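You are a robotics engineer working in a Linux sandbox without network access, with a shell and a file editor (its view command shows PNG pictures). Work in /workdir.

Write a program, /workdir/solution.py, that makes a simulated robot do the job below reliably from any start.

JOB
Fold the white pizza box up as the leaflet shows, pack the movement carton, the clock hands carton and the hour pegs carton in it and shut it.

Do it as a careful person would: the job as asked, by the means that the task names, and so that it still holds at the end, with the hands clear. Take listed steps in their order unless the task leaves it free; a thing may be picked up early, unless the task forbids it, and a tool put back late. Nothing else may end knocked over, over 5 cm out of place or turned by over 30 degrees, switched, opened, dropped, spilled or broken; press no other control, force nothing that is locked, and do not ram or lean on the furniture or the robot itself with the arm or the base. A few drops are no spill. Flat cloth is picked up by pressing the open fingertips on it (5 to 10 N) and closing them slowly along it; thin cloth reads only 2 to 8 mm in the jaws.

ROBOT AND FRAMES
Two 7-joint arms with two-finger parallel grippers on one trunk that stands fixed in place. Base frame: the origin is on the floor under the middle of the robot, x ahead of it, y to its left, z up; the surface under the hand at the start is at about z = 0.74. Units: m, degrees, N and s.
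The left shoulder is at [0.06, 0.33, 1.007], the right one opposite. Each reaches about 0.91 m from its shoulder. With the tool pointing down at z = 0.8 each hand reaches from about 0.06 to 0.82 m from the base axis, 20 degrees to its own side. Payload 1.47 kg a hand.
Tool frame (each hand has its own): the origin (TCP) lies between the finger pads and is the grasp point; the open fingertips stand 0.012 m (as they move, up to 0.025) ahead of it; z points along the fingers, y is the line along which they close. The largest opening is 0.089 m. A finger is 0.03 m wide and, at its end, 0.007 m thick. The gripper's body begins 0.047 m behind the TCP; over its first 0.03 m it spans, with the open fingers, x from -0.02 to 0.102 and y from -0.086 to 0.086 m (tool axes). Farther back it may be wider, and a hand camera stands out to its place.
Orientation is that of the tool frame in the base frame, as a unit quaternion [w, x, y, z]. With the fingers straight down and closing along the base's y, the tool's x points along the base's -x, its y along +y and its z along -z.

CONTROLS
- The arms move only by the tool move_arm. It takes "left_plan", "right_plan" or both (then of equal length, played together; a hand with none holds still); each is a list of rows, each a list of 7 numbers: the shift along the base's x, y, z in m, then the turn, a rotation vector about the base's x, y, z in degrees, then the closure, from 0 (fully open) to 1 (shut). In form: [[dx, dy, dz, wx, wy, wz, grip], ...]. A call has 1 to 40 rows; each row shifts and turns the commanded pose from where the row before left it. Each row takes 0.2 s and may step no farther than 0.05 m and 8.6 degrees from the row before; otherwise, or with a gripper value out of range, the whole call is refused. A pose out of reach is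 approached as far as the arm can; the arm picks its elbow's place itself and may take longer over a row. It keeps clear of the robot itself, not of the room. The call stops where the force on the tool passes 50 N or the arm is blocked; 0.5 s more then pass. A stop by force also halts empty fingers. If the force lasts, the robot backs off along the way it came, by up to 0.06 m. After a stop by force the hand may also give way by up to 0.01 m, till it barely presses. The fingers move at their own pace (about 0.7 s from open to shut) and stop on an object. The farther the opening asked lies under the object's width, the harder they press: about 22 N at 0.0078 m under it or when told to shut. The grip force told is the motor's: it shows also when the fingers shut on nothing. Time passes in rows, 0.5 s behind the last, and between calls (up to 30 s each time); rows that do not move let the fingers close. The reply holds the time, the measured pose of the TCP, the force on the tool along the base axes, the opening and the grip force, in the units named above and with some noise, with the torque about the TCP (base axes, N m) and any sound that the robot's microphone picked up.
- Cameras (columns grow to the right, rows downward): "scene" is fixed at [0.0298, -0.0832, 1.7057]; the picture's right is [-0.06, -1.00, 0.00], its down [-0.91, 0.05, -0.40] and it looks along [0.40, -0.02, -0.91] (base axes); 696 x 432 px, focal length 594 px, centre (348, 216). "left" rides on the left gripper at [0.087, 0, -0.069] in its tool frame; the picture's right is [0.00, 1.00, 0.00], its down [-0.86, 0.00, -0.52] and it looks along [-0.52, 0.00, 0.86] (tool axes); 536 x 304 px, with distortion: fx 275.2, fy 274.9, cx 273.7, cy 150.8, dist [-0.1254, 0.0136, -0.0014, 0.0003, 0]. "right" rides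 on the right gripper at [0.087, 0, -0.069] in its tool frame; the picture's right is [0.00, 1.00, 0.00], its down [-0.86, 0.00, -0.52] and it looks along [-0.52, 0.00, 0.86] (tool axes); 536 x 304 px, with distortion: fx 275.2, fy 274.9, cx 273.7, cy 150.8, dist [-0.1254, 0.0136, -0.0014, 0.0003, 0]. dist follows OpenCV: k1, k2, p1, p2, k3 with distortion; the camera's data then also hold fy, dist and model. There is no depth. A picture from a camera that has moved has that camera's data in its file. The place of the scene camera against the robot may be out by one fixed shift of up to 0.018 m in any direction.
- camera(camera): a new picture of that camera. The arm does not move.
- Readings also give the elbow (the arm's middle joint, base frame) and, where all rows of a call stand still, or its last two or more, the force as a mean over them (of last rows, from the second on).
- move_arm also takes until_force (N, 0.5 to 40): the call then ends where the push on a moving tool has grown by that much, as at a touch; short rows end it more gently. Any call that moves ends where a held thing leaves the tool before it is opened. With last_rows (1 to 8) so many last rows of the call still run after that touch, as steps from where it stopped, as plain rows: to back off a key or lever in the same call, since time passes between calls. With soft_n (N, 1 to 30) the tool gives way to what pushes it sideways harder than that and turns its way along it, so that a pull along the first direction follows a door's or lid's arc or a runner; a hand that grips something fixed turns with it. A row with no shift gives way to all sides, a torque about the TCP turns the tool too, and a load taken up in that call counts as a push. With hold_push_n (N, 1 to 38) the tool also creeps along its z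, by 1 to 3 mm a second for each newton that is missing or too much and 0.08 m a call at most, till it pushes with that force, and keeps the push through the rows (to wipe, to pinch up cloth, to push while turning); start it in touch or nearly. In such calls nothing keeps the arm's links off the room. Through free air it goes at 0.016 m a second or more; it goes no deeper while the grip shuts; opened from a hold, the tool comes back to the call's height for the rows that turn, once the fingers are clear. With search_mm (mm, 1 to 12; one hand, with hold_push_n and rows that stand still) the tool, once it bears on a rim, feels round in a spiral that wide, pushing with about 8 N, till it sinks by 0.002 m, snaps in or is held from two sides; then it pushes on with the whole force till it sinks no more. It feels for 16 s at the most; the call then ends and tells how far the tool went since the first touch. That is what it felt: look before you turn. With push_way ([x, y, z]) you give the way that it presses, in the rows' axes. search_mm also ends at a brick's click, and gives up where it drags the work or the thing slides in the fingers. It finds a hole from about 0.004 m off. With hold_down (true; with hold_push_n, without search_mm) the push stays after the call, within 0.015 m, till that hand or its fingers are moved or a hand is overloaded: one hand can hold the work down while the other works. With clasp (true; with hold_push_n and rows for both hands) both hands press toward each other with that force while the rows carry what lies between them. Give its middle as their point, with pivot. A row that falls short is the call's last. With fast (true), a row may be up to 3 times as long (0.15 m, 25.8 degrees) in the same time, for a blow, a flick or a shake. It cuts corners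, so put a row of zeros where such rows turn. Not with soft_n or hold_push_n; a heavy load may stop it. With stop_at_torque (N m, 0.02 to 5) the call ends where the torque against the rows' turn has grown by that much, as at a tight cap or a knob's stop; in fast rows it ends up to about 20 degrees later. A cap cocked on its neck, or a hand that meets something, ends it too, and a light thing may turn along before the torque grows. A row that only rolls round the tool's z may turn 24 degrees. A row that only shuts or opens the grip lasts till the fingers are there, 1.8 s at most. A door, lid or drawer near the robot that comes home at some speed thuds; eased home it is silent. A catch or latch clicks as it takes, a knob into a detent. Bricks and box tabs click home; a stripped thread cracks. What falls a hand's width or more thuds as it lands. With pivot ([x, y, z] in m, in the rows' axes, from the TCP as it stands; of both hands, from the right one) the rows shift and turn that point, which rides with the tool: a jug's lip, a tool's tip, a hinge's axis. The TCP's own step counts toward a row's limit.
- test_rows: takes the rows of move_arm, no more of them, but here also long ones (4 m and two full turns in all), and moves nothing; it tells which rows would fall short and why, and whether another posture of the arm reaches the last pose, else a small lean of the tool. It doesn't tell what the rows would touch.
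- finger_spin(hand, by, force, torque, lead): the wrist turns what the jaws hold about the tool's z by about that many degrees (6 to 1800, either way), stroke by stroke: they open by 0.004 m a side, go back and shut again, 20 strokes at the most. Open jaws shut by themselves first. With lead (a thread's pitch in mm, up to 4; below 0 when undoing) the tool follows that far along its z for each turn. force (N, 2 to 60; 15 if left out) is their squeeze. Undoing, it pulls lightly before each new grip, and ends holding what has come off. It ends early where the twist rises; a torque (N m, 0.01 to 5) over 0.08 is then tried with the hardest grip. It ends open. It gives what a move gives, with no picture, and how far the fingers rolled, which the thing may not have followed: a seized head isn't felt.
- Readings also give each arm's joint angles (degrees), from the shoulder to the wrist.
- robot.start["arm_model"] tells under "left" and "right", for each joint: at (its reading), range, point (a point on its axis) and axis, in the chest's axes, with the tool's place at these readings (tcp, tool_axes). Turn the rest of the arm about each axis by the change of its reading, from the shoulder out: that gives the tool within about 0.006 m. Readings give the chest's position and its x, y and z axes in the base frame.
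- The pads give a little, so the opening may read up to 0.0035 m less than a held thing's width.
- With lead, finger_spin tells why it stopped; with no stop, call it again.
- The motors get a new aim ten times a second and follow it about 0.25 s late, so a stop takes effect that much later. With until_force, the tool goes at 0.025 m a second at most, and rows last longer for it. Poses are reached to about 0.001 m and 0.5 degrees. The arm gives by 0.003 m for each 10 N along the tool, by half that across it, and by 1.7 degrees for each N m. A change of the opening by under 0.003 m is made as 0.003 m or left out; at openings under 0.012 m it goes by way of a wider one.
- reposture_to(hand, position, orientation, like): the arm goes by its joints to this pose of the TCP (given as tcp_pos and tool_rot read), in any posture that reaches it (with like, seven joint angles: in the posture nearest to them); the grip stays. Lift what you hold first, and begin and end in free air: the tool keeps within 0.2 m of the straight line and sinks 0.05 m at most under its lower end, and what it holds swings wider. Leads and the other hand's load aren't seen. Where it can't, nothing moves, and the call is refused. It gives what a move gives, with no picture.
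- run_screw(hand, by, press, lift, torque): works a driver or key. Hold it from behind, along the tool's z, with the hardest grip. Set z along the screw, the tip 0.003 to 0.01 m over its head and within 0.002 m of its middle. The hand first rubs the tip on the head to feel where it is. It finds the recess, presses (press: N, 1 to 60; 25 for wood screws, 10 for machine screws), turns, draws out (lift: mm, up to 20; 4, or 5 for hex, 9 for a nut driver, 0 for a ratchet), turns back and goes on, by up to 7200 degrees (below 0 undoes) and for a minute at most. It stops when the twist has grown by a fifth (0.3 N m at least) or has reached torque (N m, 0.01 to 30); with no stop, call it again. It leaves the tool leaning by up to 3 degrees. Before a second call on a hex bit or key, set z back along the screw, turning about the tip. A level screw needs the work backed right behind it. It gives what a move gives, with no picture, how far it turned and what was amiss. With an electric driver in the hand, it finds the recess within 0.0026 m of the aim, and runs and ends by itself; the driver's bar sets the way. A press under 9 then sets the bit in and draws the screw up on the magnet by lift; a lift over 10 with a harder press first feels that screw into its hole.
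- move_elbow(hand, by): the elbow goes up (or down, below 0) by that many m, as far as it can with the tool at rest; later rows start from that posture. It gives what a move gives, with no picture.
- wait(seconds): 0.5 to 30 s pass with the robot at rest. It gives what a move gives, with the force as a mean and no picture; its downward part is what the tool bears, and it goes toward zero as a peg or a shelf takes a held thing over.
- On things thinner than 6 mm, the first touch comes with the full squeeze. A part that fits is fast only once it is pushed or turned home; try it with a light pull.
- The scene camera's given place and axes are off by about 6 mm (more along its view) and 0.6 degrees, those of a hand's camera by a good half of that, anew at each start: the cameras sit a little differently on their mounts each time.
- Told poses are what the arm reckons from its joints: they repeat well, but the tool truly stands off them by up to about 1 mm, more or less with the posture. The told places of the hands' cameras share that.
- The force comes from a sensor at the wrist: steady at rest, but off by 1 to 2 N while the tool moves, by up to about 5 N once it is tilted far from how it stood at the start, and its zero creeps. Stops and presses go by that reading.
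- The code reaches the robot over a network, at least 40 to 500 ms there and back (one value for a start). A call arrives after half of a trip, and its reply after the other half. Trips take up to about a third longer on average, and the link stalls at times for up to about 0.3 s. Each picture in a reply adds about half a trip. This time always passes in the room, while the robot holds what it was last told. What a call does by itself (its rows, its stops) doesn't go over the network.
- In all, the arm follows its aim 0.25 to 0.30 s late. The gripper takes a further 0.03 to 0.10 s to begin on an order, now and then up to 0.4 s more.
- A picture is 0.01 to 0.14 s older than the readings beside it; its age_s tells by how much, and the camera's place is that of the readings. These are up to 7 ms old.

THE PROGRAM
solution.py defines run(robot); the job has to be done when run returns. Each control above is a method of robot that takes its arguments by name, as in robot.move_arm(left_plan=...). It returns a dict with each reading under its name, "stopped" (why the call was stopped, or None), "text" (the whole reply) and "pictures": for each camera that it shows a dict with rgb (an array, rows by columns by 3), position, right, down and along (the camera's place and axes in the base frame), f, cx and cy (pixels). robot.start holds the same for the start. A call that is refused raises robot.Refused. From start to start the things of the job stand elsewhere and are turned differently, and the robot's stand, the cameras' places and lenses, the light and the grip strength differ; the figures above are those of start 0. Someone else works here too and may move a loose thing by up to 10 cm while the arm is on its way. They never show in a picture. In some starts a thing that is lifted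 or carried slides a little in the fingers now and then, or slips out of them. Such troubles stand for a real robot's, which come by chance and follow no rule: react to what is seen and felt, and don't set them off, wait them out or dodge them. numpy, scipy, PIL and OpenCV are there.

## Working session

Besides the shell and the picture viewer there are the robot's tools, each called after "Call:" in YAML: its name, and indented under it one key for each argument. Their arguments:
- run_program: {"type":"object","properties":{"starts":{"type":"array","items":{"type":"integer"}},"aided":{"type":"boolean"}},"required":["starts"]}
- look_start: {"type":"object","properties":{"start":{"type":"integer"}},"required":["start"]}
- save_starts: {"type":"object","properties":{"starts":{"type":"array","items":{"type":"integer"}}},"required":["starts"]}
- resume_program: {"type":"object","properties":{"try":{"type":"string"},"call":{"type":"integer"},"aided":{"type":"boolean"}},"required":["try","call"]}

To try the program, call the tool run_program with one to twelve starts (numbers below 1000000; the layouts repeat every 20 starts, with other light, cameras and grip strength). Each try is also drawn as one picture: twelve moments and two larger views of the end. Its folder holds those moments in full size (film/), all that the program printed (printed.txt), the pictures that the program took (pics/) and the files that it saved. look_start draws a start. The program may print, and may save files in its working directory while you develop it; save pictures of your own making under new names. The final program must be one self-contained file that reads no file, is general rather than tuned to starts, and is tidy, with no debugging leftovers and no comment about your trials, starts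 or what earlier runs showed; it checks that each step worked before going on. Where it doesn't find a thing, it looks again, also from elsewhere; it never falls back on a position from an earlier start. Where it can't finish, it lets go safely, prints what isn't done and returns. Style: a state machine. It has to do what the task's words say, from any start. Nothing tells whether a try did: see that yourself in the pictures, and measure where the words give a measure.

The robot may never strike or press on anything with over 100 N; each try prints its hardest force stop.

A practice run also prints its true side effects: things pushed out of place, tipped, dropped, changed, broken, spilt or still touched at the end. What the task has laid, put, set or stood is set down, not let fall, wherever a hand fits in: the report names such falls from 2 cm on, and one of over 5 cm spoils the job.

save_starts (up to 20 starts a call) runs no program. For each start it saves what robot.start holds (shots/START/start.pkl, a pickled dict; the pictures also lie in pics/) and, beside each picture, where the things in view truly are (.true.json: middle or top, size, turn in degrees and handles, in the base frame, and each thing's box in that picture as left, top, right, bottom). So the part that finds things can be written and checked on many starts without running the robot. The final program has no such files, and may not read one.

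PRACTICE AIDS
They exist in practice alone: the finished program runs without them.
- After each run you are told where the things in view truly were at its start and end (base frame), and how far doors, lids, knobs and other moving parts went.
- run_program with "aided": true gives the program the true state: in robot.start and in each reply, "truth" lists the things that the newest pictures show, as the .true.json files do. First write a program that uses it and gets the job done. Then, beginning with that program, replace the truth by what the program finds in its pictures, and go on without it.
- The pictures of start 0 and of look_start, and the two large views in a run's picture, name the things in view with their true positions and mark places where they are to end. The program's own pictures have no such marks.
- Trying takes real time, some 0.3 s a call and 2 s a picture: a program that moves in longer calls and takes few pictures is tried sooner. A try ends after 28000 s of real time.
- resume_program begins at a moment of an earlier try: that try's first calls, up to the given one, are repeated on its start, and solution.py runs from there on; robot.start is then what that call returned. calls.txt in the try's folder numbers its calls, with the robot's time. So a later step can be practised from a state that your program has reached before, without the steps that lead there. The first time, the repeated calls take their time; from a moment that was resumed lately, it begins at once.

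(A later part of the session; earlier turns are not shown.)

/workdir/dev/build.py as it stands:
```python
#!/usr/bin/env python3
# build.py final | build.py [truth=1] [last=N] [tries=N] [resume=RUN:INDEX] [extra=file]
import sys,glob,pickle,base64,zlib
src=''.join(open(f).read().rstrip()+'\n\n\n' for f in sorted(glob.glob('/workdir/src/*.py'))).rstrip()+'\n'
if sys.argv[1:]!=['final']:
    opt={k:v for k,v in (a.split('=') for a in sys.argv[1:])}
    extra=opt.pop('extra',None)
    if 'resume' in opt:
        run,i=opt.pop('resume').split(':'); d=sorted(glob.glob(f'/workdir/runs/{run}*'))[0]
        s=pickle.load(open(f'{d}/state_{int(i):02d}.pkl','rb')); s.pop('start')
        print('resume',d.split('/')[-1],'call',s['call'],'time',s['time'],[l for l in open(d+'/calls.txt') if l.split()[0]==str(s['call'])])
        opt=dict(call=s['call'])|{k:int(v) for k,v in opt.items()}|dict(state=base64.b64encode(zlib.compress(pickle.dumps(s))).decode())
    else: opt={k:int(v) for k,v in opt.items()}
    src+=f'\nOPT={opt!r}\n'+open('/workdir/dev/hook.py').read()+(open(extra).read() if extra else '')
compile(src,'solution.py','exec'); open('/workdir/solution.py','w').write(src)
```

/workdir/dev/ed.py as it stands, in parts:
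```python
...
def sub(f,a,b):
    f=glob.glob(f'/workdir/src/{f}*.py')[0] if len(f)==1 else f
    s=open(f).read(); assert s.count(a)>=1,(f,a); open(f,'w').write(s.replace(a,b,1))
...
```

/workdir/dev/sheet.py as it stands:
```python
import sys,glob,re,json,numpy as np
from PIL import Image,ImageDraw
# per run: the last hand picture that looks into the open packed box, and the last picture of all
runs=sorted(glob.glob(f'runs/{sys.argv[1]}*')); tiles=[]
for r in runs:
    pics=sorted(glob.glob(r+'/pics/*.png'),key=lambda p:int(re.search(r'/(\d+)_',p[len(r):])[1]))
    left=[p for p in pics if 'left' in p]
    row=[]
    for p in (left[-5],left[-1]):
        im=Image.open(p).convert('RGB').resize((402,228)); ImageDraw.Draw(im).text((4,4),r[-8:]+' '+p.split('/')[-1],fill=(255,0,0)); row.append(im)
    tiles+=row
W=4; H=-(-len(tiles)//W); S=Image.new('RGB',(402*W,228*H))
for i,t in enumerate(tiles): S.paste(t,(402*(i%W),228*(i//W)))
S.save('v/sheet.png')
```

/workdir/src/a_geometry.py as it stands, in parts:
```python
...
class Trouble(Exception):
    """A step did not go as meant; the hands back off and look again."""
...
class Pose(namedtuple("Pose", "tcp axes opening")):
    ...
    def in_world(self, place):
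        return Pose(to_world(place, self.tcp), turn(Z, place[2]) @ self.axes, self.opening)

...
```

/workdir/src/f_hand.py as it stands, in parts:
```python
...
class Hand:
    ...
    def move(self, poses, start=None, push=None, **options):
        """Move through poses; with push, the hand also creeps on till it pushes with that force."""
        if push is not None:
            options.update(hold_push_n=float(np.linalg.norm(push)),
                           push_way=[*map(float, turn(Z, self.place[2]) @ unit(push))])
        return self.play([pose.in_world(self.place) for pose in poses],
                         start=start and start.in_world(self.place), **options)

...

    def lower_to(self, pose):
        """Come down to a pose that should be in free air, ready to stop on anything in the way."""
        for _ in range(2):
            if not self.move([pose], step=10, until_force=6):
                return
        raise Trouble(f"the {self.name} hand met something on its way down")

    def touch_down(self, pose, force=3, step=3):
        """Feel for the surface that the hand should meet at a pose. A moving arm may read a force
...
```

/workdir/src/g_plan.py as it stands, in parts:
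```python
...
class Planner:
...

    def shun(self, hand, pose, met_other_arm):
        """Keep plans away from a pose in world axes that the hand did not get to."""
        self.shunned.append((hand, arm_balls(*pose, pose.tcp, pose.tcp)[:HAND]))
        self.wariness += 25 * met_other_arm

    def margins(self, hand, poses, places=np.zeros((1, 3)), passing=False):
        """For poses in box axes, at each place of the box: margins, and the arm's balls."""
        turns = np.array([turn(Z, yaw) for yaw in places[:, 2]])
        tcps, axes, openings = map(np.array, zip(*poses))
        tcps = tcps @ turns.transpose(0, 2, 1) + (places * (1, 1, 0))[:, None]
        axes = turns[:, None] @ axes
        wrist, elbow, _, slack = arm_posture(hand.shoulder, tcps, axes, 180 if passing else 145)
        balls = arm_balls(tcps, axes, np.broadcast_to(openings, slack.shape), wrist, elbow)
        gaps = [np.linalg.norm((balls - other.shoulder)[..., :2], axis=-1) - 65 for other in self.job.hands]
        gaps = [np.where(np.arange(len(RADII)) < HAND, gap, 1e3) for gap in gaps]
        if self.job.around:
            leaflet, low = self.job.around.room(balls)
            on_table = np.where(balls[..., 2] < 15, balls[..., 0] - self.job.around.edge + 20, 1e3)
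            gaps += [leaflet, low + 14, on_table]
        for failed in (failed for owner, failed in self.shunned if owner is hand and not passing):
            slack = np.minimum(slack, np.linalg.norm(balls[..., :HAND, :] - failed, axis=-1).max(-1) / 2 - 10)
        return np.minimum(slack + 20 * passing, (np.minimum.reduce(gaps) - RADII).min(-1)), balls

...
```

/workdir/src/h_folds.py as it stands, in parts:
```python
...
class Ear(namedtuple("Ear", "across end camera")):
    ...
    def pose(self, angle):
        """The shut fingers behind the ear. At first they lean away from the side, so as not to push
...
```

```bash
cd /workdir; python3 dev/build.py tries=2 last=7; cat dev/log.sh; cat dev/ed.py
```

```text
#!/bin/bash
# log.sh RUNPREFIX [grep-v pattern]
cd /workdir; for d in runs/$1*; do echo "== $d"; if [ "$2" = "s" ]; then grep -v '^  \[' $d/log.txt; else cat $d/log.txt; fi | sed 's/\[ */[/g; s/  */ /g; s/ \]/]/g' | cut -c1-${3:-200}; done
import glob
def sub(f,a,b):
    f=glob.glob(f'/workdir/src/{f}*.py')[0] if len(f)==1 else f
    s=open(f).read(); assert s.count(a)>=1,(f,a); open(f,'w').write(s.replace(a,b,1))
def between(f,a,b,new):
    """replace from marker a up to (not including) marker b"""
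    f=glob.glob(f'/workdir/src/{f}*.py')[0] if len(f)==1 else f
    s=open(f).read(); i=s.index(a); j=s.index(b,i+1) if b else len(s); open(f,'w').write(s[:i]+new+s[j:])
```

Call:
run_program:
  starts: [226]
  aided: true

```text
start 226: the program ran to its end; ended at 436 s after 232 calls; force stops 0; side effects: none; picture: runs/108_start226/film.png
truly, at the start (base frame, m): white pizza box middle [0.524, -0.078, 0.741], turned -174.0 degrees; movement carton middle [0.454, 0.223, 0.763], turned -88.0 degrees; white pizza box inside top [0.524, -0.08, 0.743], turned -174.0 degrees; clock hands carton middle [0.538, 0.225, 0.76], turned -88.0 degrees; hour pegs carton middle [0.613, 0.227, 0.761], turned -88.0 degrees; white pizza box right side middle [0.403, -0.091, 0.741], turned to 0.0 degrees (shut 90.0, open 0.0); white pizza box back wall middle [0.536, -0.194, 0.741], turned to -0.0 degrees (shut 90.0, open 0.0); order goods board middle [0.533, 0.225, 0.746], turned -88.0 degrees; white pizza box right back ear middle [0.416, -0.206, 0.741], turned to 0.0 degrees (shut 90.0, open 0.0); white pizza box front wall middle [0.512, 0.037, 0.741], turned to -0.0 degrees (shut 90.0, open 0.0); white pizza box left side middle [0.644, -0.066, 0.741], turned to 0.0 degrees (shut 90.0, open 0.0); white pizza box right front ear middle [0.391, 0.026, 0.741], turned to -0.0 degrees (shut 90.0, open 0.0); white pizza box left back ear middle [0.656, -0.181, 0.741], turned to 0.0 degrees (shut 90.0, open 0.0); white pizza box wall top middle [0.509, 0.065, 0.741], turned to -0.0 degrees (shut 90.0, open 0.0); white pizza box lid middle [0.548, -0.304, 0.741], turned to 0.0 degrees (shut 90.0, open 0.0); white pizza box inner wall middle [0.506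, 0.092, 0.741], turned to 0.0 degrees (shut 90.0, open 0.0)
truly, at the end (base frame, m): white pizza box middle [0.502, -0.06, 0.742], turned -172.0 degrees; movement carton middle [0.454, 0.223, 0.763], turned -88.0 degrees; white pizza box inside top [0.502, -0.061, 0.743], turned -172.0 degrees; clock hands carton middle [0.538, 0.225, 0.76], turned -88.0 degrees; hour pegs carton middle [0.613, 0.227, 0.761], turned -88.0 degrees; white pizza box inner wall middle [0.477, 0.11, 0.742], turned to -0.0 degrees (shut 90.0, open 0.0); white pizza box wall top middle [0.481, 0.083, 0.742], turned to -0.0 degrees (shut 90.0, open 0.0); white pizza box back wall middle [0.519, -0.175, 0.741], turned to -0.0 degrees (shut 90.0, open 0.0); white pizza box right back ear middle [0.441, -0.159, 0.771], turned to 86.6 degrees (shut 90.0, open 0.0); white pizza box left back ear middle [0.588, -0.138, 0.771], turned to 86.7 degrees (shut 90.0, open 0.0); white pizza box front wall middle [0.485, 0.055, 0.742], turned to 0.1 degrees (shut 90.0, open 0.0); white pizza box left front ear middle [0.56, 0.04, 0.771], turned to 86.2 degrees (shut 90.0, open 0.0); white pizza box right front ear middle [0.417, 0.019, 0.771], turned to 85.9 degrees (shut 90.0, open 0.0); white pizza box lid middle [0.535, -0.284, 0.741], turned to 0.0 degrees (shut 90.0, open 0.0); order goods board middle [0.533, 0.225, 0.746], turned -88.0 degrees; white pizza box right lid wing middle [0.425, -0.304, 0.742], turned to 0.0 degrees (shut 90.0, open 0.0)
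truly, parts that move: white pizza box right side turns from 90 (shut) to 0 (open) degrees: 0 at the start, 0 to 146 on the way, 79 at the end; white pizza box back wall turns from 90 (shut) to 0 (open) degrees: -0 at the start, -0.2 to -0 on the way, -0 at the end; white pizza box right back ear turns from 90 (shut) to 0 (open) degrees: 0 at the start, -27.5 to 152.1 on the way, 86.6 at the end; white pizza box front wall turns from 90 (shut) to 0 (open) degrees: -0 at the start, -0 to 0.1 on the way, 0.1 at the end; white pizza box left side turns from 90 (shut) to 0 (open) degrees: 0 at the start, 0 to 147.7 on the way, 79.6 at the end; white pizza box right front ear turns from 90 (shut) to 0 (open) degrees: -0 at the start, -27.6 to 150.7 on the way, 85.9 at the end; white pizza box left back ear turns from 90 (shut) to 0 (open) degrees: 0 at the start, -33.4 to 152.2 on the way, 86.7 at the end; white pizza box wall top turns from 90 (shut) to 0 (open) degrees: -0 at the start, -0 to -0 on the way, -0 at the end
fold and lock the front wall: the left hand met something on its way down
fold and lock the front wall: the left hand met something on its way down
Not done: fold and lock the front wall
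```

```bash
cd /workdir; dev/log.sh 108 x | sed -n '/STATE 7/,$p'; dev/log.sh 108 s | grep -i "plan\|survey"
```

```text
STATE 7 fold and lock the front wall try 1 call 195 t 379 20:11:56
 PLAN margin 10 box [501.1 -59.2 8.5] work left cam0 lean12@-90 [0. 91. 18.] hold right cam-0 lean35@-90 [0. -55. 7.] 0.0s
 [197] 384 raise_elbow right elbow off 16 right hand out of reach, approached as far as the arm can=row 1
 LOOK 200 seen 0.95 moved [-0.3 0.5 -0.1] err -0.1 1.1 0.13 
 [201] 388 come_down_on r[0.3 -95.3 65.8] F[0.8 -0. -0.2] w0
 [202] 391 lower_to r[-0.5 -62.5 17.6] F[0.3 -0.1 -0.2] w0
 [203] 393 touch_down r[0.1 -57.5 5.5] F[0.4 0.4 0.7] w0 STOP touch
 [204] 394 press r[0.2 -57.8 4.6] F[0.8 -0.2 9.] w0
 [205] 395 press r[0.1 -57.6 4.2] F[-1.6 -1.1 25.4] w0
 [206] 397 press r[0.2 -57.6 4.2] F[-1.4 -1.1 30.7] w0 mean 29
 LOOK 207 seen 0.99 moved [-0.4 0.4 -0.2] err -1.1 0.9 -0.23 
 [208] 398 get_under l[4. 168.6 66.5] F[0.7 0.3 -0.3] w62
 [209] 401 lower_to l[4.5 169.7 10.3] F[0.7 1.4 1.5] w62
 [210] 402 touch_down l[4.2 169.6 10.6] F[0.8 0.4 -0.5] w62 STOP touch
 [211] 403 touch_down l[4.3 169.5 10.5] F[0.6 0.2 -0.3] w62 STOP touch
 [212] 404 touch_down l[4.2 169.4 10.7] F[0.9 0.1 -0.4] w62 STOP touch
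 [213] 406 touch_down l[4.1 169.7 10.7] F[1.1 0.4 -0.5] w62 STOP touch
PRINT fold and lock the front wall: the left hand met something on its way down
 [214] 408 retreat l[4.2 170.5 125.1] F[0.8 0.2 -0.3] w62
 [215] 410 lift_off r[-2.9 -137.9 124.3] F[0.2 0.1 0.] w0
FAILED fold and lock the front wall
STATE 7 fold and lock the front wall try 2 call 215 t 410 20:12:23
 PLAN margin 10 box [500.4 -58.2 8.2] work left cam0 lean12@-90 [0. 91. 18.] hold right cam-0 lean35@-90 [0. -55. 7.] 0.0s
 LOOK 217 seen 0.94 lead 45 moved [0.5 -0.5 0.2] err -0.4 1.1 0.08 fw 1/0 wt -2/-0 iw -2/-0
 [218] 414 come_down_on r[0.8 -96.5 64.2] F[0.9 -0.5 -0.2] w0
 [219] 416 lower_to r[-0.7 -62.5 18.3] F[0.4 0.1 -0.1] w0
 [220] 418 touch_down r[-0.4 -57.3 5.6] F[0.5 0.5 0.8] w0 STOP touch
 [221] 419 press r[-0.5 -57.3 4.8] F[0.7 0.8 8.9] w0
 [222] 421 press r[-0.3 -57.6 4.1] F[-1.3 -0.7 25.6] w0
 [223] 422 press r[-0.2 -57.6 4.1] F[-1.6 -0.8 30.9] w0 mean 30
 LOOK 224 seen 0.99 moved [-0.3 0.2 -0.1] err -1.0 0.8 -0.16 
 [225] 424 get_under l[4.3 168.8 66.4] F[0.7 0.2 0.3] w62
 [226] 427 lower_to l[4.5 169.9 10.5] F[1.4 0.4 2.5] w62
 [227] 428 touch_down l[4.1 169.8 10.5] F[0.8 0.4 -0.2] w62 STOP touch
 [228] 429 touch_down l[3.8 169.7 10.7] F[0.9 0.4 -0.3] w62 STOP touch
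 [229] 430 touch_down l[4. 169.6 10.6] F[0.5 0.4 -0.4] w62 STOP touch
 [230] 431 touch_down l[3.9 169.7 10.7] F[0.8 0.2 -0.8] w62 STOP touch
PRINT fold and lock the front wall: the left hand met something on its way down
 [231] 433 retreat l[4.3 170.1 125.4] F[0.6 0.1 -0.4] w62
 [232] 436 lift_off r[-3.2 -138.8 124.2] F[0.6 -0.1 -0.8] w0
FAILED fold and lock the front wall
PRINT Not done: fold and lock the front wall
 SURVEY [524. -77.4 6.1] err 0.2 0.9 -0.03 edge 342.0 leaflet [760. -140. 3.] [-0.9 -1.5 1.1 0.1 -0.2 0.1 0.7 0.1] [-4.2 0.6 -1.4 0.1 -0.2 0.2 -0.7 -0.1]
 PLAN margin 24 box [524. -77.4 6.1] work left cam-90 lean0@-180 [-69. 0. 23.] hold right cam30 lean35@-60 [40. 0. 7.] 0.1s
 PLAN margin 24 box [523.7 -77.3 5.9] work right cam-90 lean0@-180 [69. 0. 23.] hold left cam-0 lean35@90 [-40. 35. 7.] 0.1s
 PLAN margin 24 box [523. -78.5 5.4] work left cam0 lean0@-180 [-65. 63. 23.] hold right cam-30 lean12@-120 [40. -50. 4.] 0.0s
 PLAN margin 24 box [523.6 -77.2 5.3] -> [497. -60. 8.] work left cam90 lean0@-180 [68. 61. 23.] hold right cam-90 lean12@180 [0. -50. 4.] 0.7s
 PLAN margin 24 box [498.7 -59.3 8.1] work left cam90 lean0@-180 [68. 61. 23.] hold right cam-90 lean12@180 [0. -50. 4.] 0.0s
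 PLAN margin 24 box [500. -58.2 8.2] work right cam-90 lean0@-180 [-68. -61. 23.] hold left cam90 lean12@-0 [0. 50. 4.] 0.0s
 PLAN margin 22 box [500.9 -57.8 8.2] work right cam-90 lean0@-180 [68. -61. 23.] hold left cam-0 lean12@90 [0. 50. 4.] 0.0s
 PLAN margin 10 box [501.1 -59.2 8.5] work left cam0 lean12@-90 [0. 91. 18.] hold right cam-0 lean35@-90 [0. -55. 7.] 0.0s
 PLAN margin 10 box [500.4 -58.2 8.2] work left cam0 lean12@-90 [0. 91. 18.] hold right cam-0 lean35@-90 [0. -55. 7.] 0.0s
```

```bash
cd /workdir/dev; export OMP_NUM_THREADS=1 OPENBLAS_NUM_THREADS=1; python3 plan.py > /tmp/plan_before.txt; python3 - <<'E'
from ed import *
sub('g','gaps += [leaflet, low + 14, on_table]','gaps += [leaflet, low + 5, on_table]')
sub('g','def shun(self, hand, pose, met_other_arm):','def shun(self, hand, pose, met_other_arm=False):')
sub('f','''            if not self.move([pose], step=10, until_force=6):
                return
        raise Trouble(f"the {self.name} hand met something on its way down")
''','''            if not self.move([pose], step=10, until_force=6):
                return
        raise self.obstructed(pose)
''')
sub('f','''                return
        raise Trouble(f"the {self.name} hand met something on its way down")
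''','''                return
        raise self.obstructed(pose)
''')
sub('f','''    def lower_to(self, pose):''','''    def obstructed(self, pose):
        """The trouble of not getting down to a pose. Unless that is new, later plans avoid the pose."""
        if self.job.tries > 1:
            self.job.planner.shun(self, pose.in_world(self.place))
        return Trouble(f"the {self.name} hand met something on its way down")

    def lower_to(self, pose):''')
E
python3 plan.py > /tmp/plan_after.txt; paste -d'\n' /tmp/plan_before.txt /tmp/plan_after.txt | sed 's/\[ */[/g; s/  */ /g; s/\. / /g; s/\.\]/]/g'
```

```text
Still running in the background as job /tmp/bash_jobs.1000/97f46a5298f1 (pid 5101).
```

```bash
cat /tmp/bash_jobs.1000/97f46a5298f1/stdout /tmp/bash_jobs.1000/97f46a5298f1/stderr
```

```text
 0 e194 [423 -136 6] r24 [364 -160 0]r22 l24 l21 [439 -320 16]r24 [379 -320 8]r24 [349 -300 8]l18 [349 -260 8]r19 r19 r24 l24m58 l24c32 r24h42 r22 [364 -260 0]r20 ? 3.5s
 0 e194 [423 -136 6] r24 [364 -160 0]r22 l24 l21 [439 -320 16]r24 [379 -320 8]r24 [349 -300 8]l18 [349 -260 8]r19 r19 r24 l24m58 l24c32 r24h42 r22 [364 -260 0]r20 ? 4.2s
 1 e234 [459 -158 -2] l24 [419 -160 0]r24 l24 l22 [449 -320 16]r24 [389 -320 16]r24 [359 -300 16]l18 [344 -260 16]r19 r19 r24 l24m58 l24c32 r24h42 r8 [359 -260 0]r19 ? 3.5s
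 1 e234 [459 -158 -2] l24 [419 -160 0]r24 l24 l22 [449 -320 16]r24 [389 -320 16]r24 [359 -300 16]l18 [344 -260 16]r19 r19 r24 l24m58 l24c32 r24h42 r8 [359 -260 0]r19 ? 4.1s
 2 e298 [492 -262 2] r24 r24 l24 [408 -300 24]l24 r16 r24 [423 -280 8]l6 [408 -220 16]r24 r24 r24 l24m58 l24c32 r24h42 r22 [438 -220 8]r18 ? 3.0s
 2 e298 [492 -262 2] r24 r24 l24 [408 -300 24]l24 r16 r24 [423 -280 8]l5 [408 -220 16]r24 r24 r24 l24m58 l24c32 r24h42 r22 [423 -240 0]r20 ? 3.6s
 3 e202 [421 -148 -2] l24 [387 -160 0]r24 l24 l20 [432 -300 24]r24 [372 -300 24]r24 l13 [342 -260 24]r20 r20 r24 l24m58 l24c32 r24h42 r9 [357 -260 0]r19 ? 2.3s
 3 e202 [421 -148 -2] l24 [387 -160 0]r24 l24 l20 [432 -300 24]r24 [372 -300 24]r24 l13 [342 -260 24]r20 r20 r24 l24m58 l24c32 r24h42 r9 [357 -260 0]r19 ? 3.0s
 4 e202 [416 -170 -7] l24 [387 -180 -8]r24 l24 l9 [447 -360 8]r23 [402 -360 0]r24 [357 -300 0]l18 [342 -260 8]r22 r22 r24 l24m58 l24c32 r24h42 r22 [357 -260 0]r19 ? 3.4s
 4 e202 [416 -170 -7] l24 [387 -180 -8]r24 l24 l9 [447 -360 8]r23 [402 -360 0]r24 [357 -300 0]l18 [342 -260 8]r22 r22 r24 l24m58 l24c32 r24h42 r22 [357 -260 0]r19 ? 4.2s
 5 e234 [430 -136 -27] l24 r13 l24 r8 [434 -300 24]r24 [389 -300 24]r23 [389 -280 24]l18 [374 -240 24]r23 [374 -240 16]r24 r24 l24m58 l24c32 r24h42 r15 [374 -240 0]r24 ? 3.7s
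 5 e234 [430 -136 -27] l24 r13 l24 r8 [434 -300 24]r24 [389 -300 24]r23 [389 -280 24]l18 [374 -240 24]r23 [374 -240 16]r24 r24 l24m58 l24c32 r24h42 r15 [374 -240 0]r24 ? 4.5s
 6 e346 [524 -78 6] l24 r24 l24 [486 -80 8]l24 r24 r24 l13 r24 r24 r24 l24m58 l24c32 l24h42 r24 r24 ? 0.5s
 6 e346 [524 -78 6] l24 r24 l24 [486 -80 8]l24 r24 r24 [486 -100 16]l18 r24 r12 r24 l24m58 l24c32 l24h42 r24 r24 ? 4.1s
 7 e246 [448 -137 9] l24 r20 l24 l24 [491 -140 -8]r24 [446 -140 -16]r24 l18 [461 -140 0]r24 [461 -140 -8]r24 r24 l24m58 l24c32 l24h42 r24 r24 ? 1.1s
 7 e246 [448 -137 9] l24 r20 l24 l24 [491 -140 -8]r24 [446 -140 -16]r24 l14 [461 -140 0]r24 [461 -140 -8]r24 r24 l24m58 l24c32 l24h42 r24 r24 ? 1.3s
 8 e278 [497 -107 -5] l24 [463 -100 -8]r24 l24 [448 -100 0]l24 [463 -80 0]r24 r24 l18 r24 r24 r24 l24m58 l24c32 l24h42 r24 r24 ? 0.7s
 8 e278 [497 -107 -5] l24 [463 -100 -8]r24 l24 [448 -100 0]l24 [463 -80 0]r24 r24 l18 r24 r24 r24 l24m58 l24c32 l24h42 r24 r24 ? 0.7s
 9 e342 [546 -247 -28] l24 r24 l24 [452 -240 24]l24 r23 r24 l18 [452 -180 24]r24 r22 r24 l24m58 l24c32 r24h42 r17 [452 -180 8]r24 ? 3.8s
 9 e342 [546 -247 -28] l24 r24 l24 [452 -240 24]l24 r23 r24 l18 [452 -180 24]r24 r22 r24 l24m58 l24c32 r24h42 r17 [452 -180 8]r24 ? 3.8s
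10 e210 [416 -118 -11] l24 l8 l24 [380 -140 -8]l24 [395 -380 16]r23 [365 -380 16]r24 [350 -300 16]l18 [335 -260 16]r23 r23 r24 l24m58 l24c32 r24h42 [335 -260 8]r22 [350 -240 0]r20 ? 3.8s
10 e210 [416 -118 -11] l24 l8 l24 [380 -140 -8]l24 [395 -380 16]r23 [365 -380 16]r24 [350 -300 16]l18 [335 -260 16]r23 r23 r24 l24m58 l24c32 r24h42 [335 -260 8]r22 [350 -240 0]r20 ? 4.1s
11 e186 [477 -269 -18] l23 [386 -220 -16]r24 l24 [356 -200 -8]l19 [326 -380 24]r16 r24 [296 -320 24]l18 [296 -280 24]r19 r19 r24 l24m58 l24c32 r24h42 r9 [341 -240 0]r18 ? 3.7s
11 e186 [477 -269 -18] l23 [386 -220 -16]r24 l24 [356 -200 -8]l19 [326 -380 24]r16 r24 [296 -320 24]l18 [296 -280 24]r19 r19 r24 l24m58 l24c32 r24h42 r9 [341 -240 0]r18 ? 4.1s
12 e234 [428 -166 -1] l24 r24 l24 l9 [449 -320 16]r24 [389 -320 16]r24 [359 -300 16]l18 [344 -260 16]r19 r19 r24 l24m58 l24c32 r24h42 r8 [359 -260 0]r19 ? 3.8s
12 e234 [428 -166 -1] l24 r24 l24 l9 [449 -320 16]r24 [389 -320 16]r24 [359 -300 16]l18 [344 -260 16]r19 r19 r24 l24m58 l24c32 r24h42 r8 [359 -260 0]r19 ? 4.4s
13 e298 [504 -232 1] r24 r14 l23 [438 -240 16]l18 [453 -300 16]r24 r24 [423 -260 16]l18 [408 -220 16]r24 r24 r24 l24m58 l24c32 r24h42 r22 [423 -200 8]r18 ? 3.7s
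13 e298 [504 -232 1] r24 r14 l23 [438 -240 16]l18 [453 -300 16]r24 r24 [423 -260 16]l18 [408 -220 16]r24 r24 r24 l24m58 l24c32 r24h42 r22 [423 -200 8]r18 ? 4.0s
14 e262 [498 -304 4] r24 [447 -300 0]r24 l24 [402 -280 16]l20 [417 -360 16]r24 r24 [387 -280 16]l18 [372 -240 16]r24 r24 r24 l24m58 l24c32 r24h42 r15 [372 -240 0]r24 ? 3.4s
14 e262 [498 -304 4] r24 [447 -300 0]r24 l24 [402 -280 16]l20 [417 -360 16]r24 r24 [387 -280 16]l18 [372 -240 16]r24 r24 r24 l24m58 l24c32 r24h42 r15 [372 -240 0]r24 ? 3.9s
15 e250 [448 -61 -19] l24 r13 l24 [420 -100 -8]l24 [465 -120 -16]r24 r18 l18 [495 -120 -8]r24 r24 r24 l24m58 l24c32 l24h42 r24 r24 ? 1.3s
15 e250 [448 -61 -19] l24 r13 l21 [420 -100 -8]l24 [465 -120 -16]r24 r18 l18 [495 -120 -8]r24 r24 r24 l24m58 l24c32 l24h42 r24 r24 ? 1.4s
16 e286 [485 -228 -17] l24 r22 l24 [411 -220 8]l22 [441 -320 16]r24 r24 [396 -280 16]l18 [396 -220 16]r24 r24 r24 l24m58 l24c32 r24h42 r21 [426 -200 8]r19 ? 3.7s
16 e286 [485 -228 -17] l24 r22 l24 [411 -220 8]l22 [441 -320 16]r24 r24 [396 -280 16]l18 [396 -220 16]r24 r24 r24 l24m58 l24c32 r24h42 r21 [426 -200 8]r19 ? 3.9s
17 e238 [472 -173 11] r24 [423 -200 8]r24 l24 l23 [438 -340 16]r24 [393 -340 16]r24 [393 -280 16]l18 [378 -240 16]r22 r15 r24 l24m58 l24c32 r24h42 r16 [378 -240 0]r24 ? 4.3s
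17 e238 [472 -173 11] r24 [423 -200 8]r24 l24 l23 [438 -340 16]r24 [393 -340 16]r24 [393 -280 16]l18 [378 -240 16]r22 r15 r24 l24m58 l24c32 r24h42 r16 [378 -240 0]r24 ? 4.4s
18 e246 [429 -141 -3] l24 r13 l24 l13 [476 -120 -8]r21 [431 -120 -16]r24 l18 [446 -160 0]r24 [446 -160 -8]r24 r24 l24m58 l24c32 l24h42 r24 r24 ? 1.8s
18 e246 [429 -141 -3] l24 r13 l24 l13 [476 -120 -8]r21 [431 -120 -16]r24 l17 [446 -160 0]r24 [446 -160 -8]r24 r24 l24m58 l24c32 l24h42 r24 r24 ? 1.8s
19 e290 [515 -295 13] r24 [475 -320 8]r24 l24 [400 -320 24]l24 r21 r24 [400 -260 24]l18 [400 -220 24]r24 r22 r24 l24m58 l24c32 r24h42 [400 -220 16]r22 [430 -200 8]r19 ? 3.3s
19 e290 [515 -295 13] r24 [475 -320 8]r24 l24 [400 -320 24]l24 r21 r24 [400 -260 24]l18 [400 -220 24]r24 r22 r24 l24m58 l24c32 r24h42 [400 -220 16]r22 [400 -220 0]r22 ? 3.4s
```

```bash
cd /workdir; python3 dev/build.py final; python3 -m pyflakes solution.py 2>/dev/null; diff solution.py keep/solution_106.py
```

```text
989,994d988
<     def obstructed(self, pose):
<         """The trouble of not getting down to a pose. Unless that is new, later plans avoid the pose."""
<         if self.job.tries > 1:
<             self.job.planner.shun(self, pose.in_world(self.place))
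<         return Trouble(f"the {self.name} hand met something on its way down")
< 
1000c994
<         raise self.obstructed(pose)
---
>         raise Trouble(f"the {self.name} hand met something on its way down")
1010c1004
<         raise self.obstructed(pose)
---
>         raise Trouble(f"the {self.name} hand met something on its way down")
1089c1083
<     def shun(self, hand, pose, met_other_arm=False):
---
>     def shun(self, hand, pose, met_other_arm):
1107c1101
<             gaps += [leaflet, low + 5, on_table]
---
>             gaps += [leaflet, low + 14, on_table]
```

Call:
run_program:
  starts: [226,246,247,258,255,242]

```text
start 226: the program ran to its end; ended at 919 s after 477 calls; force stops 0; side effects: none; picture: runs/109_start226/film.png
truly, at the start (base frame, m): white pizza box middle [0.524, -0.078, 0.741], turned -174.0 degrees; movement carton middle [0.454, 0.223, 0.763], turned -88.0 degrees; white pizza box inside top [0.524, -0.08, 0.743], turned -174.0 degrees; clock hands carton middle [0.538, 0.225, 0.76], turned -88.0 degrees; hour pegs carton middle [0.613, 0.227, 0.761], turned -88.0 degrees; white pizza box right side middle [0.403, -0.091, 0.741], turned to 0.0 degrees (shut 90.0, open 0.0); white pizza box back wall middle [0.536, -0.194, 0.741], turned to -0.0 degrees (shut 90.0, open 0.0); order goods board middle [0.533, 0.225, 0.746], turned -88.0 degrees; white pizza box right back ear middle [0.416, -0.206, 0.741], turned to 0.0 degrees (shut 90.0, open 0.0); white pizza box front wall middle [0.512, 0.037, 0.741], turned to -0.0 degrees (shut 90.0, open 0.0); white pizza box left side middle [0.644, -0.066, 0.741], turned to 0.0 degrees (shut 90.0, open 0.0); white pizza box right front ear middle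 [0.391, 0.026, 0.741], turned to -0.0 degrees (shut 90.0, open 0.0); white pizza box left back ear middle [0.656, -0.181, 0.741], turned to 0.0 degrees (shut 90.0, open 0.0); white pizza box wall top middle [0.509, 0.065, 0.741], turned to -0.0 degrees (shut 90.0, open 0.0); white pizza box lid middle [0.548, -0.304, 0.741], turned to 0.0 degrees (shut 90.0, open 0.0); white pizza box inner wall middle [0.506, 0.092, 0.741], turned to 0.0 degrees (shut 90.0, open 0.0)
truly, at the end (base frame, m): white pizza box middle [0.489, -0.087, 0.741], turned -172.0 degrees; green cloth middle [0.632, 0.529, 0.757], its own corners [[0.591, 0.644, 0.741], [0.62, 0.552, 0.74], [0.748, 0.433, 0.741], [0.568, 0.492, 0.741]], 25% lying open; order goods board middle [0.533, 0.225, 0.746], turned -88.0 degrees; white pizza box back wall middle [0.501, -0.179, 0.766], turned to 87.5 degrees (shut 90.0, open 0.0)
truly, parts that move: white pizza box right side turns from 90 (shut) to 0 (open) degrees: 0 at the start, 0 to 148.4 on the way, 89.6 at the end; white pizza box back wall turns from 90 (shut) to 0 (open) degrees: -0 at the start, -0.1 to 90.5 on the way, 87.5 at the end; white pizza box right back ear turns from 90 (shut) to 0 (open) degrees: 0 at the start, -35.7 to 152.5 on the way, 89.4 at the end; white pizza box front wall turns from 90 (shut) to 0 (open) degrees: -0 at the start, -0 to 90.5 on the way, 89.4 at the end; white pizza box left side turns from 90 (shut) to 0 (open) degrees: 0 at the start, 0 to 148.1 on the way, 89.6 at the end; white pizza box right front ear turns from 90 (shut) to 0 (open) degrees: -0 at the start, -35.8 to 150.2 on the way, 89.6 at the end; white pizza box left back ear turns from 90 (shut) to 0 (open) degrees: 0 at the start, -35.2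 to 153.6 on the way, 89.4 at the end; white pizza box wall top turns from 90 (shut) to 0 (open) degrees: -0 at the start, -0 to 97.5 on the way, 93.3 at the end
The box is folded, packed and shut.

start 246: the program ran to its end; ended at 1136 s after 506 calls; force stops 0; side effects: none; picture: runs/109_start246/film.png
truly, at the start (base frame, m): white pizza box middle [0.524, -0.078, 0.741], turned -174.0 degrees; movement carton middle [0.454, 0.223, 0.763], turned -88.0 degrees; white pizza box inside top [0.524, -0.08, 0.743], turned -174.0 degrees; clock hands carton middle [0.538, 0.225, 0.76], turned -88.0 degrees; hour pegs carton middle [0.613, 0.227, 0.761], turned -88.0 degrees; order goods board middle [0.533, 0.225, 0.746], turned -88.0 degrees; white pizza box inner wall middle [0.506, 0.092, 0.741], turned to 0.0 degrees (shut 90.0, open 0.0); white pizza box wall top middle [0.509, 0.065, 0.741], turned to -0.0 degrees (shut 90.0, open 0.0); white pizza box right side middle [0.403, -0.091, 0.741], turned to 0.0 degrees (shut 90.0, open 0.0); white pizza box right back ear middle [0.416, -0.206, 0.741], turned to 0.0 degrees (shut 90.0, open 0.0); white pizza box front wall middle [0.512, 0.037, 0.741], turned to -0.0 degrees (shut 90.0, open 0.0); white pizza box back wall middle [0.536, -0.194, 0.741], turned to -0.0 degrees (shut 90.0, open 0.0); white pizza box right front ear middle [0.391, 0.026, 0.741], turned to -0.0 degrees (shut 90.0, open 0.0); white pizza box left front ear middle [0.632, 0.051, 0.741], turned to -0.0 degrees (shut 90.0, open 0.0); white pizza box right lid wing middle [0.438, -0.319, 0.741], turned to 0.0 degrees (shut 90.0, open 0.0); white pizza box lid middle [0.548, -0.304, 0.741], turned to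 0.0 degrees (shut 90.0, open 0.0)
truly, at the end (base frame, m): white pizza box middle [0.491, -0.091, 0.741], turned -173.0 degrees; green cloth middle [0.632, 0.529, 0.757], its own corners [[0.591, 0.644, 0.741], [0.62, 0.552, 0.74], [0.748, 0.433, 0.741], [0.568, 0.492, 0.741]], 25% lying open; order goods board middle [0.533, 0.225, 0.746], turned -88.0 degrees; white pizza box back wall middle [0.503, -0.183, 0.766], turned to 87.5 degrees (shut 90.0, open 0.0)
truly, parts that move: white pizza box inner wall turns from 90 (shut) to 0 (open) degrees: 0 at the start, 0 to 110 on the way, 87.4 at the end; white pizza box wall top turns from 90 (shut) to 0 (open) degrees: -0 at the start, -0 to 95.4 on the way, 91.7 at the end; white pizza box right side turns from 90 (shut) to 0 (open) degrees: 0 at the start, 0 to 146.7 on the way, 89.4 at the end; white pizza box right back ear turns from 90 (shut) to 0 (open) degrees: 0 at the start, -28.5 to 154.1 on the way, 89.4 at the end; white pizza box front wall turns from 90 (shut) to 0 (open) degrees: -0 at the start, -0 to 90.5 on the way, 89.4 at the end; white pizza box back wall turns from 90 (shut) to 0 (open) degrees: -0 at the start, -0.1 to 90.5 on the way, 87.5 at the end; white pizza box right front ear turns from 90 (shut) to 0 (open) degrees: -0 at the start, -28.5 to 149.9 on the way, 89.6 at the end; white pizza box left front ear turns from 90 (shut) to 0 (open) degrees: -0 at the start, -25.6 to 149.9 on the way, 89.6 at the end
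fold and lock the front wall: the left hand met something on its way down
The box is folded, packed and shut.

start 247: the program ran to its end; ended at 1008 s after 571 calls; force stops 1, the hardest at 50 N; side effects: none; picture: runs/109_start247/film.png
truly, at the start (base frame, m): white pizza box middle [0.448, -0.137, 0.741], turned -171.0 degrees; movement carton middle [0.524, 0.165, 0.763], turned 72.0 degrees; white pizza box inside top [0.448, -0.139, 0.743], turned -171.0 degrees; clock hands carton middle [0.444, 0.192, 0.76], turned 72.0 degrees; hour pegs carton middle [0.372, 0.215, 0.761], turned 72.0 degrees; order goods board middle [0.448, 0.19, 0.746], turned 72.0 degrees; white pizza box inner wall middle [0.422, 0.033, 0.741], turned to -0.0 degrees (shut 90.0, open 0.0); white pizza box back wall middle [0.466, -0.252, 0.741], turned to -0.0 degrees (shut 90.0, open 0.0); white pizza box wall top middle [0.426, 0.005, 0.741], turned to -0.0 degrees (shut 90.0, open 0.0); white pizza box right side middle [0.328, -0.155, 0.741], turned to 0.0 degrees (shut 90.0, open 0.0); green cloth middle [0.532, 0.479, 0.757], its own corners [[0.491, 0.594, 0.741], [0.52, 0.503, 0.74], [0.648, 0.383, 0.741], [0.467, 0.443, 0.741]], 25% lying open; white pizza box right back ear middle [0.346, -0.27, 0.741], turned to 0.0 degrees (shut 90.0, open 0.0); white pizza box left front ear middle [0.55, -0.003, 0.741], turned to -0.0 degrees (shut 90.0, open 0.0); white pizza box front wall middle [0.431, -0.022, 0.741], turned to -0.0 degrees (shut 90.0, open 0.0); white pizza box left side middle [0.568, -0.119, 0.741], turned to 0.0 degrees (shut 90.0, open 0.0); white pizza box left back ear middle [0.585, -0.233, 0.741], turned to 0.0 degrees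 (shut 90.0, open 0.0)
truly, at the end (base frame, m): white pizza box middle [0.471, -0.115, 0.741], turned -172.0 degrees; green cloth middle [0.532, 0.479, 0.757], its own corners [[0.491, 0.594, 0.741], [0.52, 0.503, 0.74], [0.648, 0.383, 0.741], [0.467, 0.443, 0.741]], 25% lying open; white pizza box back wall middle [0.484, -0.207, 0.766], turned to 87.5 degrees (shut 90.0, open 0.0); order goods board middle [0.448, 0.19, 0.746], turned 72.0 degrees; white pizza box right lid wing middle [0.382, -0.131, 0.771], turned to 95.2 degrees (shut 90.0, open 0.0); white pizza box right side middle [0.376, -0.128, 0.766], turned to 89.4 degrees (shut 90.0, open 0.0); white pizza box left back ear middle [0.552, -0.193, 0.766], turned to 89.4 degrees (shut 90.0, open 0.0); white pizza box lid middle [0.472, -0.122, 0.79], turned to 92.8 degrees (shut 90.0, open 0.0)
truly, parts that move: white pizza box inner wall turns from 90 (shut) to 0 (open) degrees: -0 at the start, -0 to 108.7 on the way, 87.3 at the end; white pizza box back wall turns from 90 (shut) to 0 (open) degrees: -0 at the start, -0.5 to 90.5 on the way, 87.5 at the end; white pizza box wall top turns from 90 (shut) to 0 (open) degrees: -0 at the start, -0 to 96.9 on the way, 91.8 at the end; white pizza box right side turns from 90 (shut) to 0 (open) degrees: 0 at the start, 0 to 151.1 on the way, 89.4 at the end; white pizza box right back ear turns from 90 (shut) to 0 (open) degrees: 0 at the start, -46.7 to 152.5 on the way, 89.4 at the end; white pizza box left front ear turns from 90 (shut) to 0 (open) degrees: -0 at the start, -45.1 to 148.6 on the way, 89.6 at the end; white pizza box front wall turns from 90 (shut) to 0 (open) degrees: -0 at the start, -0 to 90.5 on the way, 89.4 at the end; white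 pizza box left side turns from 90 (shut) to 0 (open) degrees: 0 at the start, 0 to 150.5 on the way, 89.5 at the end
raise the lid's flap: the edge slipped off the finger
raise the lid's flap: the edge slipped off the finger
backing off: stopped in row 5 (left hand): the force on the tool passed its limit at 50 N (the readings are from after the stop); the commanded pose is now the measured one
The box is folded, packed and shut.

start 258: the program ran to its end; ended at 1052 s after 495 calls; force stops 0; side effects: none; picture: runs/109_start258/film.png
truly, at the start (base frame, m): white pizza box middle [0.429, -0.141, 0.741], turned 177.0 degrees; movement carton middle [0.358, 0.19, 0.763], turned -90.0 degrees; white pizza box inside top [0.429, -0.143, 0.743], turned 177.0 degrees; clock hands carton middle [0.443, 0.19, 0.76], turned -90.0 degrees; hour pegs carton middle [0.518, 0.19, 0.761], turned -90.0 degrees; order goods board middle [0.438, 0.19, 0.746], turned -90.0 degrees; white pizza box inner wall middle [0.438, 0.03, 0.741], turned to 0.0 degrees (shut 90.0, open 0.0); white pizza box wall top middle [0.437, 0.003, 0.741], turned to -0.0 degrees (shut 90.0, open 0.0); white pizza box front wall middle [0.435, -0.025, 0.741], turned to -0.0 degrees (shut 90.0, open 0.0); white pizza box back wall middle [0.423, -0.257, 0.741], turned to -0.0 degrees (shut 90.0, open 0.0); white pizza box left side middle [0.55, -0.147, 0.741], turned to 0.0 degrees (shut 90.0, open 0.0); white pizza box right side middle [0.308, -0.135, 0.741], turned to 0.0 degrees (shut 90.0, open 0.0); white pizza box right front ear middle [0.314, -0.018, 0.741], turned to -0.0 degrees (shut 90.0, open 0.0); white pizza box left back ear middle [0.544, -0.263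, 0.741], turned to 0.0 degrees (shut 90.0, open 0.0); white pizza box right back ear middle [0.302, -0.25, 0.741], turned to 0.0 degrees (shut 90.0, open 0.0); white pizza box left front ear middle [0.556, -0.03, 0.741], turned to -0.0 degrees (shut 90.0, open 0.0)
truly, at the end (base frame, m): white pizza box middle [0.45, -0.157, 0.741], turned 171.0 degrees; green cloth middle [0.532, 0.479, 0.757], its own corners [[0.491, 0.594, 0.741], [0.52, 0.503, 0.74], [0.648, 0.383, 0.741], [0.467, 0.443, 0.741]], 25% lying open; white pizza box back wall middle [0.435, -0.249, 0.766], turned to 87.5 degrees (shut 90.0, open 0.0); white pizza box left back ear middle [0.504, -0.256, 0.766], turned to 89.4 degrees (shut 90.0, open 0.0); order goods board middle [0.438, 0.19, 0.746], turned -90.0 degrees; white pizza box lid middle [0.449, -0.164, 0.79], turned to 92.7 degrees (shut 90.0, open 0.0); white pizza box right lid wing middle [0.361, -0.147, 0.771], turned to 95.8 degrees (shut 90.0, open 0.0); white pizza box right side middle [0.355, -0.142, 0.766], turned to 89.3 degrees (shut 90.0, open 0.0); white pizza box left lid wing middle [0.538, -0.176, 0.771], turned to 97.5 degrees (shut 90.0, open 0.0); white pizza box left side middle [0.546, -0.173, 0.766], turned to 90.1 degrees (shut 90.0, open 0.0)
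truly, parts that move: white pizza box inner wall turns from 90 (shut) to 0 (open) degrees: 0 at the start, 0 to 110.5 on the way, 88.1 at the end; white pizza box wall top turns from 90 (shut) to 0 (open) degrees: -0 at the start, -0 to 97.1 on the way, 91 at the end; white pizza box front wall turns from 90 (shut) to 0 (open) degrees: -0 at the start, -0 to 90.9 on the way, 89.4 at the end; white pizza box back wall turns from 90 (shut) to 0 (open) degrees: -0 at the start, -0.1 to 90.5 on the way, 87.5 at the end; white pizza box left side turns from 90 (shut) to 0 (open) degrees: 0 at the start, 0 to 146.7 on the way, 90.1 at the end; white pizza box right side turns from 90 (shut) to 0 (open) degrees: 0 at the start, 0 to 144.7 on the way, 89.3 at the end; white pizza box right front ear turns from 90 (shut) to 0 (open) degrees: -0 at the start, -23.9 to 147.4 on the way, 89.6 at the end; white pizza box left back ear turns from 90 (shut) to 0 (open) degrees: 0 at the start, -28.4 to 150.7 on the way, 89.4 at the end
The box is folded, packed and shut.

start 255: the program ran to its end; ended at 1193 s after 587 calls; force stops 0; side effects: none; picture: runs/109_start255/film.png
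truly, at the start (base frame, m): white pizza box middle [0.448, -0.061, 0.741], turned 161.0 degrees; movement carton middle [0.354, 0.162, 0.763], turned -82.0 degrees; white pizza box inside top [0.448, -0.063, 0.743], turned 161.0 degrees; clock hands carton middle [0.439, 0.173, 0.76], turned -82.0 degrees; hour pegs carton middle [0.513, 0.184, 0.761], turned -82.0 degrees; white pizza box right side middle [0.334, -0.021, 0.741], turned to 0.0 degrees (shut 90.0, open 0.0); white pizza box back wall middle [0.41, -0.171, 0.741], turned to -0.0 degrees (shut 90.0, open 0.0); white pizza box right back ear middle [0.296, -0.13, 0.741], turned to 0.0 degrees (shut 90.0, open 0.0); order goods board middle [0.434, 0.173, 0.746], turned -82.0 degrees; white pizza box front wall middle [0.487, 0.048, 0.741], turned to -0.0 degrees (shut 90.0, open 0.0); white pizza box right front ear middle [0.373, 0.09, 0.741], turned to -0.0 degrees (shut 90.0, open 0.0); white pizza box left side middle [0.562, -0.101, 0.741], turned to -0.0 degrees (shut 90.0, open 0.0); white pizza box left back ear middle [0.524, -0.211, 0.741], turned to 0.0 degrees (shut 90.0, open 0.0); white pizza box inner wall middle [0.505, 0.101, 0.741], turned to -0.0 degrees (shut 90.0, open 0.0); white pizza box lid middle [0.373, -0.276, 0.741], turned to -0.0 degrees (shut 90.0, open 0.0); white pizza box wall top middle [0.496, 0.075, 0.741], turned to -0.0 degrees (shut 90.0, open 0.0)
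truly, at the end (base frame, m): white pizza box middle [0.459, -0.112, 0.741], turned 179.0 degrees; green cloth middle [0.532, 0.479, 0.757], its own corners [[0.491, 0.594, 0.741], [0.52, 0.503, 0.74], [0.648, 0.383, 0.741], [0.467, 0.443, 0.741]], 25% lying open; white pizza box back wall middle [0.458, -0.205, 0.766], turned to 87.4 degrees (shut 90.0, open 0.0); order goods board middle [0.434, 0.172, 0.746], turned -82.0 degrees; white pizza box left back ear middle [0.527, -0.201, 0.766], turned to 89.4 degrees (shut 90.0, open 0.0); white pizza box right lid wing middle [0.369, -0.115, 0.771], turned to 95.6 degrees (shut 90.0, open 0.0); white pizza box lid middle [0.459, -0.119, 0.79], turned to 92.7 degrees (shut 90.0, open 0.0); white pizza box right side middle [0.363, -0.111, 0.766], turned to 89.3 degrees (shut 90.0, open 0.0)
truly, parts that move: white pizza box right side turns from 90 (shut) to 0 (open) degrees: 0 at the start, 0 to 147.7 on the way, 89.3 at the end; white pizza box back wall turns from 90 (shut) to 0 (open) degrees: -0 at the start, -0.6 to 90.5 on the way, 87.4 at the end; white pizza box right back ear turns from 90 (shut) to 0 (open) degrees: 0 at the start, -32.5 to 153.8 on the way, 89.4 at the end; white pizza box front wall turns from 90 (shut) to 0 (open) degrees: -0 at the start, -0 to 90.5 on the way, 89.4 at the end; white pizza box right front ear turns from 90 (shut) to 0 (open) degrees: -0 at the start, -32.5 to 151.1 on the way, 89.6 at the end; white pizza box left side turns from 90 (shut) to 0 (open) degrees: -0 at the start, -0 to 147.6 on the way, 89.5 at the end; white pizza box left back ear turns from 90 (shut) to 0 (open) degrees: 0 at the start, -31.6 to 151.7 on the way, 89.4 at the end; white pizza box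 inner wall turns from 90 (shut) to 0 (open) degrees: -0 at the start, -0 to 110.2 on the way, 88 at the end
raise the lid's flap: the edge slipped off the finger
raise the lid's flap: the edge slipped off the finger
pack the third carton: the fingers did not get down beside the hour pegs carton
The box is folded, packed and shut.

start 242: the program ran to its end; ended at 1119 s after 582 calls; force stops 0; side effects: none; picture: runs/109_start242/film.png
truly, at the start (base frame, m): white pizza box middle [0.492, -0.262, 0.741], turned -178.0 degrees; movement carton middle [0.473, 0.001, 0.763], turned 9.0 degrees; white pizza box inside top [0.492, -0.263, 0.743], turned -178.0 degrees; clock hands carton middle [0.459, 0.085, 0.76], turned 9.0 degrees; hour pegs carton middle [0.447, 0.159, 0.761], turned 9.0 degrees; white pizza box right side middle [0.371, -0.266, 0.741], turned to 0.0 degrees (shut 90.0, open 0.0); white pizza box right back ear middle [0.375, -0.381, 0.741], turned to 0.0 degrees (shut 90.0, open 0.0); white pizza box back wall middle [0.496, -0.378, 0.741], turned to -0.0 degrees (shut 90.0, open 0.0); order goods board middle [0.46, 0.08, 0.746], turned 9.0 degrees; white pizza box right front ear middle [0.367, -0.148, 0.741], turned to -0.0 degrees (shut 90.0, open 0.0); white pizza box front wall middle [0.488, -0.145, 0.741], turned to -0.0 degrees (shut 90.0, open 0.0); white pizza box right lid wing middle [0.389, -0.496, 0.741], turned to 0.0 degrees (shut 90.0, open 0.0); white pizza box lid middle [0.5, -0.489, 0.741], turned to 0.0 degrees (shut 90.0, open 0.0); white pizza box left side middle [0.613, -0.258, 0.741], turned to 0.0 degrees (shut 90.0, open 0.0); white pizza box left back ear middle [0.617, -0.373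, 0.741], turned to 0.0 degrees (shut 90.0, open 0.0); white pizza box wall top middle [0.487, -0.118, 0.741], turned to -0.0 degrees (shut 90.0, open 0.0)
truly, at the end (base frame, m): white pizza box middle [0.403, -0.231, 0.741], turned -180.0 degrees; white pizza box back wall middle [0.404, -0.323, 0.766], turned to 87.5 degrees (shut 90.0, open 0.0); white pizza box left back ear middle [0.473, -0.319, 0.766], turned to 89.4 degrees (shut 90.0, open 0.0); white pizza box lid middle [0.403, -0.238, 0.79], turned to 92.9 degrees (shut 90.0, open 0.0); white pizza box right side middle [0.307, -0.231, 0.766], turned to 89.6 degrees (shut 90.0, open 0.0); white pizza box left lid wing middle [0.493, -0.234, 0.771], turned to 98.0 degrees (shut 90.0, open 0.0); green cloth middle [0.582, 0.329, 0.757], its own corners [[0.541, 0.444, 0.741], [0.57, 0.353, 0.74], [0.698, 0.233, 0.741], [0.517, 0.293, 0.741]], 25% lying open; white pizza box left side middle [0.5, -0.23, 0.766], turned to 89.3 degrees (shut 90.0, open 0.0); white pizza box wall top middle [0.403, -0.142, 0.79], turned to 91.0 degrees (shut 90.0, open 0.0); white pizza box lid flap middle [0.403, -0.15, 0.769], turned to 86.7 degrees (shut 90.0, open 0.0); white pizza box inner wall middle [0.403, -0.146, 0.766], turned to 88.2 degrees (shut 90.0, open 0.0); white pizza box front wall middle [0.403, -0.139, 0.766], turned to 89.4 degrees (shut 90.0, open 0.0)
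truly, parts that move: white pizza box right side turns from 90 (shut) to 0 (open) degrees: 0 at the start, 0 to 147.4 on the way, 89.6 at the end; white pizza box right back ear turns from 90 (shut) to 0 (open) degrees: 0 at the start, -31 to 152.8 on the way, 89.4 at the end; white pizza box back wall turns from 90 (shut) to 0 (open) degrees: -0 at the start, -0.3 to 90.5 on the way, 87.5 at the end; white pizza box right front ear turns from 90 (shut) to 0 (open) degrees: -0 at the start, -31.1 to 147.9 on the way, 89.6 at the end; white pizza box front wall turns from 90 (shut) to 0 (open) degrees: -0 at the start, -0 to 90.5 on the way, 89.4 at the end; white pizza box right lid wing turns from 90 (shut) to 0 (open) degrees: 0 at the start, 0 to 164 on the way, 94.8 at the end; white pizza box lid turns from 90 (shut) to 0 (open) degrees: 0 at the start, -0.2 to 92.9 on the way, 92.9 at the end; white pizza box left side turns from 90 (shut) to 0 (open) degrees: 0 at the start, 0 to 148.3 on the way, 89.3 at the end
The box is folded, packed and shut.
```

```bash
cd /workdir; cp solution.py keep/solution_109.py; rm -rf keep/src_109; cp -r src keep/src_109; export OMP_NUM_THREADS=1 OPENBLAS_NUM_THREADS=1; python3 dev/sheet.py 109; python3 dev/build.py tries=4 last=10
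```

```text
(no output)
```

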